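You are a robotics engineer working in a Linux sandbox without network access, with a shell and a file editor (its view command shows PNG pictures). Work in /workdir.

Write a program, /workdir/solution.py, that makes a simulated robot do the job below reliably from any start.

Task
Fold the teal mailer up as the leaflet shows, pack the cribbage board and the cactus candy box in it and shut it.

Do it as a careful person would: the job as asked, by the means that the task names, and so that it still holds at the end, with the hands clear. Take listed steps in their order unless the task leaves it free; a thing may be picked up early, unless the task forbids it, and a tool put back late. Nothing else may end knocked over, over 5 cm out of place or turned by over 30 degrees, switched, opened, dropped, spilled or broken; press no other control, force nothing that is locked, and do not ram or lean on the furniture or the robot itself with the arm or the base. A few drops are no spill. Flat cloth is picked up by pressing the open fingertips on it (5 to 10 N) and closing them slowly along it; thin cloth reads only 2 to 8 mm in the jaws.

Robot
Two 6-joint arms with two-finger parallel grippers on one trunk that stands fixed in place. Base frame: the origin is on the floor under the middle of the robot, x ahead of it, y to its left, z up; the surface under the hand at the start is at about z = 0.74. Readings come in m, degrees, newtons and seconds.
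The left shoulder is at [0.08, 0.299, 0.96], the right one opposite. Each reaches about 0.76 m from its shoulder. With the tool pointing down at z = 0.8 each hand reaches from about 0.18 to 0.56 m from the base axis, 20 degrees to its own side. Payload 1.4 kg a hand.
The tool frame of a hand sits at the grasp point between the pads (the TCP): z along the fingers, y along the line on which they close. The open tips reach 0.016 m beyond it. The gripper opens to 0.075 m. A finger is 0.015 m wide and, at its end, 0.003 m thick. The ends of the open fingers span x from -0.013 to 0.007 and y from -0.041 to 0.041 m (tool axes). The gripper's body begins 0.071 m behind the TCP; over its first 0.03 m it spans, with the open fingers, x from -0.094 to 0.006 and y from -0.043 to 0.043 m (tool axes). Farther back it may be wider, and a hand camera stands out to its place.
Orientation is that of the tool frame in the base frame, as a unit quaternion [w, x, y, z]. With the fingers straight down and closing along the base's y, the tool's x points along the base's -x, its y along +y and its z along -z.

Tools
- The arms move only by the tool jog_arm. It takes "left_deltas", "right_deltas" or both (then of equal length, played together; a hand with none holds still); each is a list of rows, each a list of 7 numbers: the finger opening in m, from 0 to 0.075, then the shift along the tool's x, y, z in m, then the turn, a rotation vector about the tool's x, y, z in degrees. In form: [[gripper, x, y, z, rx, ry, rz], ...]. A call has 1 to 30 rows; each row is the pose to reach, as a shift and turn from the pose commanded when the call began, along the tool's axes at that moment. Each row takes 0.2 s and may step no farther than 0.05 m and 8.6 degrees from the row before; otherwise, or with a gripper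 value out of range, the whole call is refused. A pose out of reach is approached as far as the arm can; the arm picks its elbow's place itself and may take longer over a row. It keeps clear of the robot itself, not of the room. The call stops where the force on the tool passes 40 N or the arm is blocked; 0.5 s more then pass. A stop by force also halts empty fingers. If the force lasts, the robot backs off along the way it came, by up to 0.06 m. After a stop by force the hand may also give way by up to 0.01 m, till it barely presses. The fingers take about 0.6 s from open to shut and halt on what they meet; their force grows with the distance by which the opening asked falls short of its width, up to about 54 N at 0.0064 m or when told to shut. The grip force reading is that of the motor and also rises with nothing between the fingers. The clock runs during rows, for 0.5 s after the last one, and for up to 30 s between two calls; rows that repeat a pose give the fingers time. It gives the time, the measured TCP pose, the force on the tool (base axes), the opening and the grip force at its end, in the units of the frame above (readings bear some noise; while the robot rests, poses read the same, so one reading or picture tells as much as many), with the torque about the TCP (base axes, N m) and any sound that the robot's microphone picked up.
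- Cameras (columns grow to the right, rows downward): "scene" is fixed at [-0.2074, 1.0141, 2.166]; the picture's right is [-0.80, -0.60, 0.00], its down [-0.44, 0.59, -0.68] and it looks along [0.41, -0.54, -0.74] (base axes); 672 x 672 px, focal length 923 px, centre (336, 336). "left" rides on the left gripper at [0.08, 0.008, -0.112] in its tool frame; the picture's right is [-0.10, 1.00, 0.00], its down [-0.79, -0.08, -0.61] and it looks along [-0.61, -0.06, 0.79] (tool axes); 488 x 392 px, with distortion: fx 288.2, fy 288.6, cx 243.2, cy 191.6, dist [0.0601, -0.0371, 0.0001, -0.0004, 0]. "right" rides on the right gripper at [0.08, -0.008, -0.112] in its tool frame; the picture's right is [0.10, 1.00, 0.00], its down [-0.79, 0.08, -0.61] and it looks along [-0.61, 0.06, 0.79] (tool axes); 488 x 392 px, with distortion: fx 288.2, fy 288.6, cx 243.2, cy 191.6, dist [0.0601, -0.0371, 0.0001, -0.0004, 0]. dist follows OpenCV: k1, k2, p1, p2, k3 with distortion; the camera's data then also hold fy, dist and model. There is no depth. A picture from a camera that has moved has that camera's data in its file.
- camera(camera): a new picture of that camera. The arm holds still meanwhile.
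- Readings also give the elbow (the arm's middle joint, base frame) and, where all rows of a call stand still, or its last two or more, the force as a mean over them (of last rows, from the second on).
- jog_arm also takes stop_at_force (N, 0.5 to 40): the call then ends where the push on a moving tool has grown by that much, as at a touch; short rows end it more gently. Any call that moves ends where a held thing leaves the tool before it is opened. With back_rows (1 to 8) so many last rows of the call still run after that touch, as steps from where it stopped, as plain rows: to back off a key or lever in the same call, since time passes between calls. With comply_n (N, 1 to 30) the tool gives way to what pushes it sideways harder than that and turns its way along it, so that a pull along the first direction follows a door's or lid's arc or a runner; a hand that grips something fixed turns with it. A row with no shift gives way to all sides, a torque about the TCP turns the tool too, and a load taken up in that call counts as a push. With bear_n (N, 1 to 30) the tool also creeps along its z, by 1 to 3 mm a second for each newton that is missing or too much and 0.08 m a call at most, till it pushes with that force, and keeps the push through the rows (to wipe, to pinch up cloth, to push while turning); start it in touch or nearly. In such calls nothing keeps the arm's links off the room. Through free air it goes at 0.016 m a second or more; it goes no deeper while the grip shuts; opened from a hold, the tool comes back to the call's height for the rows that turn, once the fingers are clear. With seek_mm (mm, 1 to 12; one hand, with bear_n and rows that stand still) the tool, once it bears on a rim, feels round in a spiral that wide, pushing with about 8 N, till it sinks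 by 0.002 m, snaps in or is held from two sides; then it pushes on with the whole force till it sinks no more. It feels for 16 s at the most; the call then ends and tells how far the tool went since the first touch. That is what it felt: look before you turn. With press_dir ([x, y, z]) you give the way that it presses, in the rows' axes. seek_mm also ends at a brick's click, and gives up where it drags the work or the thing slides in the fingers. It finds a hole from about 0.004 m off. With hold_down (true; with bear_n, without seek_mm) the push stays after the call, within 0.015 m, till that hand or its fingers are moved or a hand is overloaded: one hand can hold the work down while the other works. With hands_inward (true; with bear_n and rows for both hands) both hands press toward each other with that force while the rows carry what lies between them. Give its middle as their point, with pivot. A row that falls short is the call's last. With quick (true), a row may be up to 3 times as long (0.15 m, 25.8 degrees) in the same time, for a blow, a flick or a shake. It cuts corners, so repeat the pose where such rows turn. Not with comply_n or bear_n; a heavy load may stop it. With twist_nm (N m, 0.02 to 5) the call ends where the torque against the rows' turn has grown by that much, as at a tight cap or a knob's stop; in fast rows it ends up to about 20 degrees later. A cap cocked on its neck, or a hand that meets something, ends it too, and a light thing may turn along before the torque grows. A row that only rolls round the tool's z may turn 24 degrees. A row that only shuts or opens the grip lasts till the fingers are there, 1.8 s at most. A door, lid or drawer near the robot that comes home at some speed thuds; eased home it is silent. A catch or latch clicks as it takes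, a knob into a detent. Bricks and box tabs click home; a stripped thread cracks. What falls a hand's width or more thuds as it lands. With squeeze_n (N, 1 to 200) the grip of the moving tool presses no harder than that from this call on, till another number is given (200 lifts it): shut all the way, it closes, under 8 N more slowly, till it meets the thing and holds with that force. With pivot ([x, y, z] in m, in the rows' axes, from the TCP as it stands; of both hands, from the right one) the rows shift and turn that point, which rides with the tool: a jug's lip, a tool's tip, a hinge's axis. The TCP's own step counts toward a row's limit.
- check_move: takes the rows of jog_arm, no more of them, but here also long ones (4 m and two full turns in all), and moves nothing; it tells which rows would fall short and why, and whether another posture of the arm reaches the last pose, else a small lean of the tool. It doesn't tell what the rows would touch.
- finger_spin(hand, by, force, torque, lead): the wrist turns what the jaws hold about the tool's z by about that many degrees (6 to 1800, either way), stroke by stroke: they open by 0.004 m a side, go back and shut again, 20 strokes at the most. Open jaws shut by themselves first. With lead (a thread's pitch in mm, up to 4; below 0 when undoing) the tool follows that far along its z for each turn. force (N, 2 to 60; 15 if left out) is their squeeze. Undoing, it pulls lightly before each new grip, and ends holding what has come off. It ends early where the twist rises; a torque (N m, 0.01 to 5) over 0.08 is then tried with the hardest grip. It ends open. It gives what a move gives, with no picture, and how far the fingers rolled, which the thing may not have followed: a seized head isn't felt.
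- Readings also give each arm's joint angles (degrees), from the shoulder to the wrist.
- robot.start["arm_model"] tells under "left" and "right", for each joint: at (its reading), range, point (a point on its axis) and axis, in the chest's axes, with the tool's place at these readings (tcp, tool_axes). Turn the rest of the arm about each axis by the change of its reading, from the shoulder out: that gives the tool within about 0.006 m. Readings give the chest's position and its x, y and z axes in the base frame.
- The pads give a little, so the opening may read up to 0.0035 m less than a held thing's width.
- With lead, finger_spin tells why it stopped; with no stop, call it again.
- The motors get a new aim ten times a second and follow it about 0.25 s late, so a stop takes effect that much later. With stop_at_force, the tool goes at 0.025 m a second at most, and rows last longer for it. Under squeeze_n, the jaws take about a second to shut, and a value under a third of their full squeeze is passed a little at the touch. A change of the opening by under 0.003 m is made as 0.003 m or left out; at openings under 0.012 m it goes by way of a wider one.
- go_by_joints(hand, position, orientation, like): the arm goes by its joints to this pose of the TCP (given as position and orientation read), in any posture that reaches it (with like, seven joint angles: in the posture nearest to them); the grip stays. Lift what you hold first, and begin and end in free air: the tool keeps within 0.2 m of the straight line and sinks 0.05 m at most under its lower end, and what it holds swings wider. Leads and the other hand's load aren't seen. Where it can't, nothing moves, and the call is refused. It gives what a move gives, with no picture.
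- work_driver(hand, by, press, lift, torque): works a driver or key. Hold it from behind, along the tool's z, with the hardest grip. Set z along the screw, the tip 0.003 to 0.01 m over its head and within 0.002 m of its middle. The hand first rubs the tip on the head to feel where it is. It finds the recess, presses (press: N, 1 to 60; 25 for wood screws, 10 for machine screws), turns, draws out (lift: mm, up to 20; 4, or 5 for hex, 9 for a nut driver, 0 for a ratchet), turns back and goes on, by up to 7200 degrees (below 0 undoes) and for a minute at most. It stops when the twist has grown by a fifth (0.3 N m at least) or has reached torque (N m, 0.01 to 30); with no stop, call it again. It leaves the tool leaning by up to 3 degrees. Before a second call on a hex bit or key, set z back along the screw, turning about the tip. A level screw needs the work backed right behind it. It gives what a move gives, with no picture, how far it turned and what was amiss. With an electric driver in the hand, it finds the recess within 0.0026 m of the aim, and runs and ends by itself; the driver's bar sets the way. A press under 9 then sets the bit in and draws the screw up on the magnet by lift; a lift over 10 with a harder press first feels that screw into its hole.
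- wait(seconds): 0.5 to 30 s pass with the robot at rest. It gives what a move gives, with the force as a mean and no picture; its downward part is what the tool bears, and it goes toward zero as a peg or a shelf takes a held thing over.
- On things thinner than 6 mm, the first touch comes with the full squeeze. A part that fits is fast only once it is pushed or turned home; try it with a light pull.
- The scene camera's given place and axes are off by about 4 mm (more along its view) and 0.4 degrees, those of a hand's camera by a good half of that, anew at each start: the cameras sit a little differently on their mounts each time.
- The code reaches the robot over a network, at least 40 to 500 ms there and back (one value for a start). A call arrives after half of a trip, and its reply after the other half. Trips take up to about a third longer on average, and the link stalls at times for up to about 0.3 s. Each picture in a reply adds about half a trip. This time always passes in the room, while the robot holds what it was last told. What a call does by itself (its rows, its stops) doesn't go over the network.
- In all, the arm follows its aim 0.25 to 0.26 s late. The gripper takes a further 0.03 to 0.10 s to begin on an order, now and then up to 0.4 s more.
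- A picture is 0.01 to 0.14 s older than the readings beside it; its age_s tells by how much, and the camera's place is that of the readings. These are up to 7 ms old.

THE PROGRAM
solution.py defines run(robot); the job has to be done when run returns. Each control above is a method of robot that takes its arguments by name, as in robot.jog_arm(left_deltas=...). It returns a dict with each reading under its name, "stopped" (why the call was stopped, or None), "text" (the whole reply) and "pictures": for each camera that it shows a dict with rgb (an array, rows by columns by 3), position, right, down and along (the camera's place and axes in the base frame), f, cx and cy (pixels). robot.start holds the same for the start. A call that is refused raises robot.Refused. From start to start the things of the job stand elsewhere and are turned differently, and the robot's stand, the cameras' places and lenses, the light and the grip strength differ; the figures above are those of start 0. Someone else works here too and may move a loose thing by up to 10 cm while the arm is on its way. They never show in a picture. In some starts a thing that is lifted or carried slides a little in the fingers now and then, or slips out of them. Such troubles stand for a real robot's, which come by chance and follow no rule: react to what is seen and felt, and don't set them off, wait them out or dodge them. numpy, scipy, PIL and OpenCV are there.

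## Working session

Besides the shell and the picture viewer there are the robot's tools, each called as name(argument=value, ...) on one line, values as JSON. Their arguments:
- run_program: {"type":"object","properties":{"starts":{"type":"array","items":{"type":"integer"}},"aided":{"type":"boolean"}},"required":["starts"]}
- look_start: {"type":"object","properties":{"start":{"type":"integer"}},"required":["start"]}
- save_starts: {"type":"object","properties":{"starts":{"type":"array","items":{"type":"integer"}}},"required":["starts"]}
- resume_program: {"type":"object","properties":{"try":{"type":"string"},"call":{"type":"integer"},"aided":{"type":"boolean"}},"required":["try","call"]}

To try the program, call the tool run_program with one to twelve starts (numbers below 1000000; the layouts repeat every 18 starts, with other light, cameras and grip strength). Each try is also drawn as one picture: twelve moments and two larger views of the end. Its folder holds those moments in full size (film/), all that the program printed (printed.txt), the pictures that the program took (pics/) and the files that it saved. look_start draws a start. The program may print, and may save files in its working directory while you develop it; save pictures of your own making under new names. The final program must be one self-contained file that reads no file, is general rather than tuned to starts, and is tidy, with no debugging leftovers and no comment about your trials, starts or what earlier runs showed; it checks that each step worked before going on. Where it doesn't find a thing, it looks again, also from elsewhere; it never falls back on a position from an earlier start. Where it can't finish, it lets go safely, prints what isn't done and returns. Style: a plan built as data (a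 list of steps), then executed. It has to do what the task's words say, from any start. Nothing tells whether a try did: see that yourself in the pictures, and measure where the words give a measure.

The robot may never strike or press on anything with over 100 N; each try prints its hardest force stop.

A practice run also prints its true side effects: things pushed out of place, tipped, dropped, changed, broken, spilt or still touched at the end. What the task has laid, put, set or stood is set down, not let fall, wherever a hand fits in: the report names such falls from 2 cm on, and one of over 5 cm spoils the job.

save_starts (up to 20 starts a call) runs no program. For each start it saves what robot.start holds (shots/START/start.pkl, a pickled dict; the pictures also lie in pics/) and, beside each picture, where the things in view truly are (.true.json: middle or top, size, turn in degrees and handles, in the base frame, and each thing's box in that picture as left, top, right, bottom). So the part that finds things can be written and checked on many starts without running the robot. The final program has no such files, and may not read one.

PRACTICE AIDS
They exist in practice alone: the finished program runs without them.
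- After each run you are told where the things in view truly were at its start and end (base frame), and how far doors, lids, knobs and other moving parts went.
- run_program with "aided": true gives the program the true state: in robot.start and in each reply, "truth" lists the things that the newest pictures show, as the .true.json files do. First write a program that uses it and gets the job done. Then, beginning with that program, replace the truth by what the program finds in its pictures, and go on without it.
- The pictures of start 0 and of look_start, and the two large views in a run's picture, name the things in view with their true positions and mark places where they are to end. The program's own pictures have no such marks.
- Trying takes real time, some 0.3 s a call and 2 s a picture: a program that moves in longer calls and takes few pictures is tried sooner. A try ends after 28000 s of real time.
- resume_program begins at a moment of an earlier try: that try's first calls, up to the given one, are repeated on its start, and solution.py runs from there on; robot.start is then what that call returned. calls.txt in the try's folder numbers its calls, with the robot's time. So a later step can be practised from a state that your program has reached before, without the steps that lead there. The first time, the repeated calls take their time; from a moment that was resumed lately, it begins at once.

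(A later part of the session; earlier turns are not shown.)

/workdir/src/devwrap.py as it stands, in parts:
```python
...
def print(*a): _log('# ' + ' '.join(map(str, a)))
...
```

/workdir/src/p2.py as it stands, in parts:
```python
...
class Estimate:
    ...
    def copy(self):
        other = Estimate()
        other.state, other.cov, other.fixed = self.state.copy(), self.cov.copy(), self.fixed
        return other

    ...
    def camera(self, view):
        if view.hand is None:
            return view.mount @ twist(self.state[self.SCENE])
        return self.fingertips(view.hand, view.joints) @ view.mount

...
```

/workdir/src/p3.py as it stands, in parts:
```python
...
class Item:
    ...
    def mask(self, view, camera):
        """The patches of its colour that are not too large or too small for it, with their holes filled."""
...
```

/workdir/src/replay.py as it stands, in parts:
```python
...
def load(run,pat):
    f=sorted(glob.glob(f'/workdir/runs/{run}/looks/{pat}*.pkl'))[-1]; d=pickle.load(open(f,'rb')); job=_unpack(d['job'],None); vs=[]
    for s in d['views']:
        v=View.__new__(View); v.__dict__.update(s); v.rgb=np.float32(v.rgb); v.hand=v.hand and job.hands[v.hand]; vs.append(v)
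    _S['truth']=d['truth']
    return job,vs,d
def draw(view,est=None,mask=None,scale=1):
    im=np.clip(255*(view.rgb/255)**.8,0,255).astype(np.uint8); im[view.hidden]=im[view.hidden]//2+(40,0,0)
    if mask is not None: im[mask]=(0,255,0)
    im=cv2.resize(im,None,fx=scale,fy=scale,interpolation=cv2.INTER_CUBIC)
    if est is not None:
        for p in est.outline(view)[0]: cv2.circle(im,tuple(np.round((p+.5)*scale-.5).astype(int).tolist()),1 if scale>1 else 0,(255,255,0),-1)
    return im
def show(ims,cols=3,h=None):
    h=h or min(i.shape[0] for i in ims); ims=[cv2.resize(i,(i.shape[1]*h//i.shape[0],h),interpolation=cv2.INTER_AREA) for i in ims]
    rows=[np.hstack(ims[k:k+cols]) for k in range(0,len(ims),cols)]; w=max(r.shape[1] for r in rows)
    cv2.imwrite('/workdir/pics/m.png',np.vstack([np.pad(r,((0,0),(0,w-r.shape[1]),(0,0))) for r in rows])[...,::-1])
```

run_program(starts=[100,103,104], aided=true)

```text
start 100: the program ran to its end; ended at 1142 s after 996 calls; force stops 0; side effects: none; picture: runs/127_start100/film.png
truly, at the start (base frame, m): teal mailer middle [0.47, 0.033, 0.741], turned 47.0 degrees; cribbage board middle [0.316, 0.357, 0.748], turned -155.0 degrees; teal mailer inside top [0.467, 0.036, 0.743], turned 47.0 degrees; cactus candy box middle [0.323, -0.207, 0.749], turned 82.0 degrees; teal mailer left inner wall middle [0.342, -0.105, 0.741], turned to -0.0 degrees (shut 90.0, open 0.0); teal mailer left wall top middle [0.365, -0.081, 0.741], turned to -0.0 degrees (shut 90.0, open 0.0); teal mailer left outer wall middle [0.388, -0.055, 0.741], turned to -0.0 degrees (shut 90.0, open 0.0); teal mailer left back ear middle [0.337, 0.01, 0.741], turned to 0.0 degrees (shut 90.0, open 0.0); teal mailer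 left front ear middle [0.457, -0.101, 0.741], turned to -0.0 degrees (shut 90.0, open 0.0); teal mailer left lid wing middle [0.281, 0.071, 0.741], turned to 0.0 degrees (shut 90.0, open 0.0); teal mailer back wall middle [0.408, 0.09, 0.741], turned to -0.0 degrees (shut 90.0, open 0.0); teal mailer front wall middle [0.53, -0.023, 0.741], turned to 0.0 degrees (shut 90.0, open 0.0); teal mailer lid middle [0.349, 0.145, 0.741], turned to -0.0 degrees (shut 90.0, open 0.0); mailer leaflet middle [0.579, -0.329, 0.873], turned -84.0 degrees; teal mailer tuck flap middle [0.292, 0.197, 0.741], turned to -0.0 degrees (shut 90.0, open 0.0); teal mailer right back ear middle [0.483, 0.168, 0.741], turned to 0.0 degrees (shut 90.0, open 0.0)
truly, at the end (base frame, m): teal mailer middle [0.291, 0.134, 0.741], turned -139.0 degrees; cribbage board middle [0.29, 0.128, 0.751], turned 42.0 degrees; teal mailer inside top [0.294, 0.131, 0.743], turned -139.0 degrees; cactus candy box middle [0.295, 0.134, 0.769], turned 42.0 degrees; teal mailer left wall top middle [0.355, 0.19, 0.804], turned to 93.9 degrees (shut 90.0, open 0.0); teal mailer left lid wing middle [0.399, 0.162, 0.854], turned to 0.8 degrees (shut 90.0, open 0.0); teal mailer tuck flap middle [0.324, 0.096, 0.932], turned to 1.0 degrees (shut 90.0, open 0.0); teal mailer left outer wall middle [0.358, 0.192, 0.773], turned to 89.6 degrees (shut 90.0, open 0.0); teal mailer left inner wall middle [0.352, 0.188, 0.773], turned to 85.4 degrees (shut 90.0, open 0.0); teal mailer front wall middle [0.257, 0.173, 0.773], turned to 90.6 degrees (shut 90.0, open 0.0); teal mailer lid middle [0.324, 0.096, 0.854], turned to -1.6 degrees (shut 90.0, open 0.0); teal mailer back wall middle [0.324, 0.096, 0.773], turned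 to 91.2 degrees (shut 90.0, open 0.0); teal mailer right wall top middle [0.227, 0.079, 0.804], turned to 90.9 degrees (shut 90.0, open 0.0); teal mailer right lid wing middle [0.243, 0.046, 0.854], turned to 41.6 degrees (shut 90.0, open 0.0); teal mailer right inner wall middle [0.229, 0.081, 0.774], turned to 88.5 degrees (shut 90.0, open 0.0); teal mailer right outer wall middle [0.224, 0.076, 0.773], turned to 89.6 degrees (shut 90.0, open 0.0)
truly, parts that move: teal mailer left inner wall turns from 90 (shut) to 0 (open) degrees: -0 at the start, -0.1 to 110.6 on the way, 85.4 at the end; teal mailer left wall top turns from 90 (shut) to 0 (open) degrees: -0 at the start, -0 to 99.5 on the way, 93.9 at the end; teal mailer left outer wall turns from 90 (shut) to 0 (open) degrees: -0 at the start, -0 to 90.4 on the way, 89.6 at the end; teal mailer left back ear turns from 90 (shut) to 0 (open) degrees: 0 at the start, -6.3 to 144.3 on the way, 89.4 at the end; teal mailer left front ear turns from 90 (shut) to 0 (open) degrees: -0 at the start, -4.7 to 158.2 on the way, 89.5 at the end; teal mailer left lid wing turns from 90 (shut) to 0 (open) degrees: 0 at the start, -0.1 to 1.4 on the way, 0.8 at the end; teal mailer back wall turns from 90 (shut) to 0 (open) degrees: -0 at the start, -0 to 138.6 on the way, 91.2 at the end; teal mailer front wall turns from 90 (shut) to 0 (open) degrees: 0 at the start, 0 to 138.2 on the way, 90.6 at the end
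not done: fold the lid's left wing in
box[290 139 -139] err[-1 5 0] fr=89 ba=89 fl=-3(1) lfe=90 lbe=90 lo=90 lt=87(94) li=91(85) lw=4(1) rfe=90 rbe=90 ro=89 rt=87(91) ri=91(88) rw=44

start 103: the program ran to its end; ended at 298 s after 320 calls; force stops 0; side effects: none; picture: runs/127_start103/film.png
truly, at the start (base frame, m): teal mailer middle [0.426, -0.079, 0.741], turned -61.0 degrees; cribbage board middle [0.692, 0.246, 0.748], turned -132.0 degrees; teal mailer inside top [0.43, -0.077, 0.743], turned -61.0 degrees; cactus candy box middle [0.417, -0.363, 0.749], turned 53.0 degrees; teal mailer right front ear middle [0.407, -0.213, 0.741], turned to -0.0 degrees (shut 90.0, open 0.0); teal mailer left inner wall middle [0.335, 0.086, 0.741], turned to -0.0 degrees (shut 90.0, open 0.0); teal mailer right inner wall middle [0.518, -0.245, 0.741], turned to -0.0 degrees (shut 90.0, open 0.0)
truly, at the end (base frame, m): teal mailer middle [0.426, -0.079, 0.741], turned -61.0 degrees; cribbage board middle [0.64, 0.317, 0.748], turned -151.0 degrees; teal mailer inside top [0.43, -0.077, 0.743], turned -61.0 degrees; cactus candy box middle [0.417, -0.363, 0.749], turned 53.0 degrees; teal mailer right front ear middle [0.407, -0.213, 0.741], turned to -0.0 degrees (shut 90.0, open 0.0); teal mailer front wall middle [0.354, -0.119, 0.741], turned to 0.0 degrees (shut 90.0, open 0.0); teal mailer left inner wall middle [0.335, 0.086, 0.741], turned to -0.0 degrees (shut 90.0, open 0.0); teal mailer right outer wall middle [0.484, -0.184, 0.741], turned to -0.0 degrees (shut 90.0, open 0.0); teal mailer right wall top middle [0.501, -0.215, 0.741], turned to -0.0 degrees (shut 90.0, open 0.0); teal mailer right inner wall middle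 [0.518, -0.245, 0.741], turned to -0.0 degrees (shut 90.0, open 0.0); teal mailer left wall top middle [0.351, 0.056, 0.741], turned to -0.0 degrees (shut 90.0, open 0.0); teal mailer left front ear middle [0.303, -0.025, 0.741], turned to -0.0 degrees (shut 90.0, open 0.0); teal mailer left outer wall middle [0.368, 0.026, 0.741], turned to -0.0 degrees (shut 90.0, open 0.0); teal mailer left back ear middle [0.445, 0.054, 0.741], turned to 0.0 degrees (shut 90.0, open 0.0); teal mailer right back ear middle [0.55, -0.134, 0.741], turned to 0.0 degrees (shut 90.0, open 0.0); teal mailer left lid wing middle [0.521, 0.088, 0.741], turned to 0.0 degrees (shut 90.0, open 0.0)
truly, parts that move: teal mailer right front ear turns from 90 (shut) to 0 (open) degrees: -0 at the start, -0 to -0 on the way, -0 at the end; teal mailer left inner wall turns from 90 (shut) to 0 (open) degrees: -0 at the start, -0 to -0 on the way, -0 at the end; teal mailer right inner wall turns from 90 (shut) to 0 (open) degrees: -0 at the start, -0 to -0 on the way, -0 at the end; teal mailer left wall top turns from 90 (shut) to 0 (open) degrees: -0 at the start, -0 to -0 on the way, -0 at the end; teal mailer left back ear turns from 90 (shut) to 0 (open) degrees: 0 at the start, 0 to 0 on the way, 0 at the end; teal mailer left outer wall turns from 90 (shut) to 0 (open) degrees: -0 at the start, -0 to -0 on the way, -0 at the end; teal mailer left lid wing turns from 90 (shut) to 0 (open) degrees: 0 at the start, 0 to 0 on the way, 0 at the end; teal mailer left front ear turns from 90 (shut) to 0 (open) degrees: -0 at the start, -0 to -0 on the way, -0 at the end
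not done: put the cribbage board aside
box[429 -76 -61] err[3 3 -0]

start 104: the program ran to its end; ended at 1019 s after 905 calls; force stops 0; side effects: none; picture: runs/127_start104/film.png
truly, at the start (base frame, m): teal mailer middle [0.421, 0.043, 0.741], turned -109.0 degrees; cribbage board middle [0.648, 0.306, 0.748], turned -80.0 degrees; teal mailer inside top [0.425, 0.042, 0.743], turned -109.0 degrees; cactus candy box middle [0.542, -0.252, 0.749], turned -55.0 degrees; teal mailer right inner wall middle [0.358, -0.135, 0.741], turned to -0.0 degrees (shut 90.0, open 0.0); teal mailer right wall top middle [0.37, -0.103, 0.741], turned to -0.0 degrees (shut 90.0, open 0.0); teal mailer left front ear middle [0.38, 0.172, 0.741], turned to -0.0 degrees (shut 90.0, open 0.0); teal mailer left inner wall middle [0.484, 0.221, 0.741], turned to -0.0 degrees (shut 90.0, open 0.0)
truly, at the end (base frame, m): teal mailer left wall top middle [0.367, 0.144, 0.804], turned to 93.8 degrees (shut 90.0, open 0.0); teal mailer left outer wall middle [0.367, 0.147, 0.773], turned to 89.6 degrees (shut 90.0, open 0.0); teal mailer left lid wing middle [0.369, 0.136, 0.779], turned to 89.8 degrees (shut 90.0, open 0.0); teal mailer left inner wall middle [0.367, 0.14, 0.773], turned to 85.5 degrees (shut 90.0, open 0.0); teal mailer lid middle [0.367, 0.059, 0.802], turned to 91.4 degrees (shut 90.0, open 0.0); teal mailer right wall top middle [0.366, -0.027, 0.804], turned to 91.0 degrees (shut 90.0, open 0.0); teal mailer front wall middle [0.315, 0.059, 0.773], turned to 89.2 degrees (shut 90.0, open 0.0); teal mailer tuck flap middle [0.318, 0.059, 0.772], turned to 88.2 degrees (shut 90.0, open 0.0); teal mailer right outer wall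 middle [0.366, -0.03, 0.773], turned to 89.6 degrees (shut 90.0, open 0.0); teal mailer right inner wall middle [0.366, -0.023, 0.774], turned to 88.4 degrees (shut 90.0, open 0.0); teal mailer right lid wing middle [0.367, -0.018, 0.779], turned to 90.9 degrees (shut 90.0, open 0.0); teal mailer back wall middle [0.417, 0.058, 0.773], turned to 91.2 degrees (shut 90.0, open 0.0); mailer leaflet middle [0.722, -0.321, 0.873], turned -89.0 degrees
truly, parts that move: teal mailer right inner wall turns from 90 (shut) to 0 (open) degrees: -0 at the start, -0.1 to 102.8 on the way, 88.4 at the end; teal mailer right wall top turns from 90 (shut) to 0 (open) degrees: -0 at the start, -0 to 92.4 on the way, 91 at the end; teal mailer left front ear turns from 90 (shut) to 0 (open) degrees: -0 at the start, -5.1 to 152.2 on the way, 89.4 at the end; teal mailer left inner wall turns from 90 (shut) to 0 (open) degrees: -0 at the start, -0 to 110.6 on the way, 85.5 at the end; teal mailer left wall top turns from 90 (shut) to 0 (open) degrees: -0 at the start, -0.1 to 99.4 on the way, 93.8 at the end; teal mailer left outer wall turns from 90 (shut) to 0 (open) degrees: -0 at the start, -0 to 90.4 on the way, 89.6 at the end; teal mailer front wall turns from 90 (shut) to 0 (open) degrees: 0 at the start, 0 to 138.5 on the way, 89.2 at the end; teal mailer left back ear turns from 90 (shut) to 0 (open) degrees: 0 at the start, -7.5 to 145.9 on the way, 89.5 at the end
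DONE
box[366 43 -91] err[-1 -16 0] fr=89 ba=93 li=91 fl=88 lfe=90 lbe=89 lo=89 lt=87(94) li=91(86) lw=90 rfe=90 rbe=90 ro=90 rt=86(91) ri=91(88) rw=91
```

```bash
cd /workdir && ./sm 127; W=170 ./lg 127_start103 0 130
```

```text
127_start100 t=1142 real=900 cpu=162 fmai0 pcba17 +39 [!52 a move was stopped: stopped in row 9 (right hand): the held thing left] [r!67 the candy box is not in the hand] +82 sbip104 +127 +146 lfw165 +200 +224 +246 rfw268 mfwsu290 rbw315 mbwsu356 fRbe381 +418 fRfe444 rRsw470 b559 b559 b559 [!559 the mailer does not look as it should] +578 b609 pRt634 <click643> fLbe659 fLfe708 rLsw734 <click781> pLt792 pcb829 +860 b876 fLw893 [!908 the arm would meet the robot's body] +923 [!929 the arm would meet the robot's body] +944 b947 [!949 the mailer is not where it was] +964 [!965 the arm would meet the robot's body] +976 [!977 the arm would meet the robot's body] E996
127_start103 t=298 real=230 cpu=89 fmai0 pcba17 +39 [!63 the cribbage board is not where it seemed to be] +78 [!102 the cribbage board is not where it seemed to be] +117 [!141 the cribbage board is not where it seemed to be] +156 [!180 the cribbage board is not where it seemed to be] +195 [!219 the cribbage board is not where it seemed to be] +234 [!258 the cribbage board is not where it seemed to be] +273 [!297 the cribbage board is not where it seemed to be] E320
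127_start104 t=1019 real=811 cpu=125 fmai0 b3 b17 pcba17 +39 sbip61 +84 lfw103 +138 +165 +187 +211 rfw233 mfwsu255 rbw280 mbwsu321 fRbe348 fRfe385 rRsw411 b467 <click477> pRt488 fLbe511 fLfe560 rLsw586 b619 <click633> pLt642 pcb679 +710 fLw741 fRw776 btf825 sl865 E905
== find the mailer and the items | call 0 t=0 real=0 cpu=1 chk=0 | box[0 0 0] err[-426 79 61] 
3 LOOK slr 494/513 l[10 12 11] r[9 10 -1] box[429 -75 -61] err[3 4 0] 
  CHECK1 {'stopped': 'None', 'text': 'every row is in reach', 'every row is in reach': '', 'truth': "[{'name': 'teal mailer', 'centre': [0.426, -0.079, 0.741], 'size': [0
5 look_around |l[-385 101 190] e[-1 0 -1] F[-1 0 0] g75.0/0 M[426 -79 -61 0] 
7 look_around |r[156 -200 191] e[-2 0 0] F[1 0 0] g75.0/0 
12 look_around |l[-334 187 191] e[1 -1 0] F[-2 -2 0] g75.0/0 
14 look_around |r[206 -113 189] e[0 0 -1] F[-1 -1 0] g75.0/0 
17 LOOK lrslrs 763/1054 l[0 0 0] r[-3 2 0] box[428 -75 -61] err[2 4 0] 
17 ITEM cribb 9v [694 252 48] err[2 6 0]
17 ITEM candy 9v [419 -359 -128] err[2 4 -1]
== put the cribbage board aside | call 17 t=19 real=17 cpu=8 chk=1 | box[428 -75 -61] err[2 4 0] 
19 approach |l[-174 325 95] e[0 2 3] F[-1 -1 0] g75.0/0 
20 ITEM cribb 1v [747 193 51] err[55 -53 3]
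22 approach |l[-103 334 89] e[0 0 3] F[0 -1 0] g75.0/0 
23 ITEM cribb 1v [722 201 45] err[30 -45 -3]
25 approach |l[-117 323 92] e[1 -1 -1] F[-1 -1 0] g75.0/0 
26 ITEM cribb 1v [726 207 48] err[34 -39 0]
28 pull_in |l[-74 388 107] e[21 24 73] F[0 -5 10] 
30 pull_in |l[-91 369 42] e[4 5 23] F[2 -2 16] 
32 pull_in |l[-231 316 32] e[2 12 13] F[3 2 11] 
34 pull_in |l[-223 325 46] e[9 20 27] F[1 0 9] 
36 pull_in |l[-225 324 99] e[-2 -1 -8] F[1 1 -1] 
39 ITEM cribb 3v [679 285 27] err[39 -32 -2]
== put the cribbage board aside | call 39 t=45 real=31 cpu=10 chk=4 | box[428 -75 -61] err[2 4 0] 
41 approach |l[-195 333 79] e[0 -2 0] F[0 0 0] g75.0/0 
42 ITEM cribb 1v NOT FOUND err[-640 -317 -29]
45 ITEM cribb 3v [642 324 29] err[2 7 0]
47 approach |l[-245 341 84] e[-1 -1 0] F[-2 -3 0] g75.0/0 
48 ITEM cribb 1v NOT FOUND err[-640 -317 -29]
51 ITEM cribb 3v [648 320 22] err[8 3 -7]
53 approach |l[-241 346 81] e[2 1 -4] F[1 0 0] g75.0/0 
54 ITEM cribb 1v NOT FOUND err[-640 -317 -29]
57 ITEM cribb 3v [645 321 24] err[5 4 -5]
59 approach |l[-247 340 77] e[-2 -4 -8] F[1 2 -1] g75.0/0 
60 ITEM cribb 1v NOT FOUND err[-640 -317 -29]
63 ITEM cribb 3v [643 322 26] err[3 5 -3]
TROUBLE the cribbage board is not where it seemed to be
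#   the cribbage board is not where it seemed to be
65 clear_hands |l[-247 339 74] e[0 -1 -3] F[0 1 0] g75.0/0 
67 clear_hands |l[-247 338 74] e[0 -1 -3] F[0 0 0] g75.0/0 
69 clear_hands |l[-251 311 137] e[-2 -1 -4] F[1 1 -1] g75.0/0 
71 clear_hands |r[206 -109 190] e[1 1 0] F[0 0 0] g75.0/0 
73 rest |l[-406 62 191] e[-2 -4 0] F[1 2 0] g75.0/0 
75 rest |r[138 -236 190] e[0 -1 0] F[1 2 1] g75.0/0 
78 LOOK lrs 393/507 l[0 -1 0] r[2 0 -1] box[428 -75 -61] err[2 4 0] 
  inspect  393/505 |  393/502 |  393/502 |  392/503
== put the cribbage board aside | call 78 t=78 real=60 cpu=21 chk=6 | box[428 -75 -61] err[2 4 0] 
80 approach |l[-244 341 82] e[0 0 -3] F[-2 -3 -1] g75.0/0 
81 ITEM cribb 1v NOT FOUND err[-640 -317 -29]
84 ITEM cribb 3v [645 318 22] err[5 1 -7]
86 approach |l[-246 340 79] e[-2 -2 -5] F[1 2 -1] g75.0/0 
87 ITEM cribb 1v NOT FOUND err[-640 -317 -29]
90 ITEM cribb 3v [646 320 22] err[6 3 -7]
92 approach |l[-244 344 85] e[1 1 1] F[-1 -2 0] g75.0/0 
93 ITEM cribb 1v NOT FOUND err[-640 -317 -29]
96 ITEM cribb 3v [645 320 23] err[5 3 -6]
98 approach |l[-244 343 86] e[0 0 2] F[0 -2 -1] g75.0/0 
99 ITEM cribb 1v NOT FOUND err[-640 -317 -29]
102 ITEM cribb 3v [646 320 22] err[6 3 -7]
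TROUBLE the cribbage board is not where it seemed to be
#   the cribbage board is not where it seemed to be
104 clear_hands |l[-244 343 87] e[0 0 2] F[-1 -1 0] g75.0/0 
106 clear_hands |l[-244 343 88] e[0 0 2] F[-1 -2 -1] g75.0/0 
108 clear_hands |l[-248 313 147] e[0 -2 -3] F[2 2 0] g75.0/0 
110 clear_hands |r[139 -238 189] e[0 0 0] F[-1 1 1] g75.0/0 
112 rest |l[-405 63 190] e[-1 -3 -1] F[0 1 0] g75.0/0 
114 rest |r[139 -236 190] e[0 -1 -1] F[0 0 -1] g75.0/0 
117 LOOK lrs 390/504 l[0 0 0] r[0 0 0] box[428 -75 -61] err[2 4 0] 
  inspect  388/498 |  390/502 |  390/502 |  390/503
== put the cribbage board aside | call 117 t=113 real=89 cpu=33 chk=10 | box[428 -75 -61] err[2 4 0] 
119 approach |l[-246 340 79] e[-2 -4 -5] F[-1 -3 -1] g75.0/0 
120 ITEM cribb 1v NOT FOUND err[-640 -317 -29]
123 ITEM cribb 3v [647 320 21] err[7 3 -8]
125 approach |l[-241 351 93] e[4 7 9] F[0 1 -1] g75.0/0 
126 ITEM cribb 1v NOT FOUND err[-640 -317 -29]
129 ITEM cribb 3v [643 321 26] err[3 4 -3]
```

```bash
cd /workdir && cat > /tmp/v1.py <<'E'
exec(open('/workdir/src/replay.py').read())
ims=[]
for pat in ('020','023','026','042','048','054'):
    job,vs,d=load('127_start103',pat+'_item')
    v=vs[0]; it=job.items[d['name']]; cam=job.estimate.camera(v)
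    maybe,sure=it.colour(v)
    m=it.mask(v,cam)
    im=draw(v); 
    im2=im.copy(); im2[~v.table]//=3; im2[maybe&v.table]=(0,0,255); im2[sure&v.table]=(0,255,255); 
    cv2.drawContours(im2,cv2.findContours(np.uint8(m),cv2.RETR_EXTERNAL,cv2.CHAIN_APPROX_SIMPLE)[0],-1,(0,255,0),1)
    ims+=[im,im2]; print(pat,v.tint)
show(ims,4,h=300)
E
python3 /tmp/v1.py
```

```text
020 0.49425286
023 0.4814815
026 0.4871795
042 0.5
048 0.5
054 0.5
```

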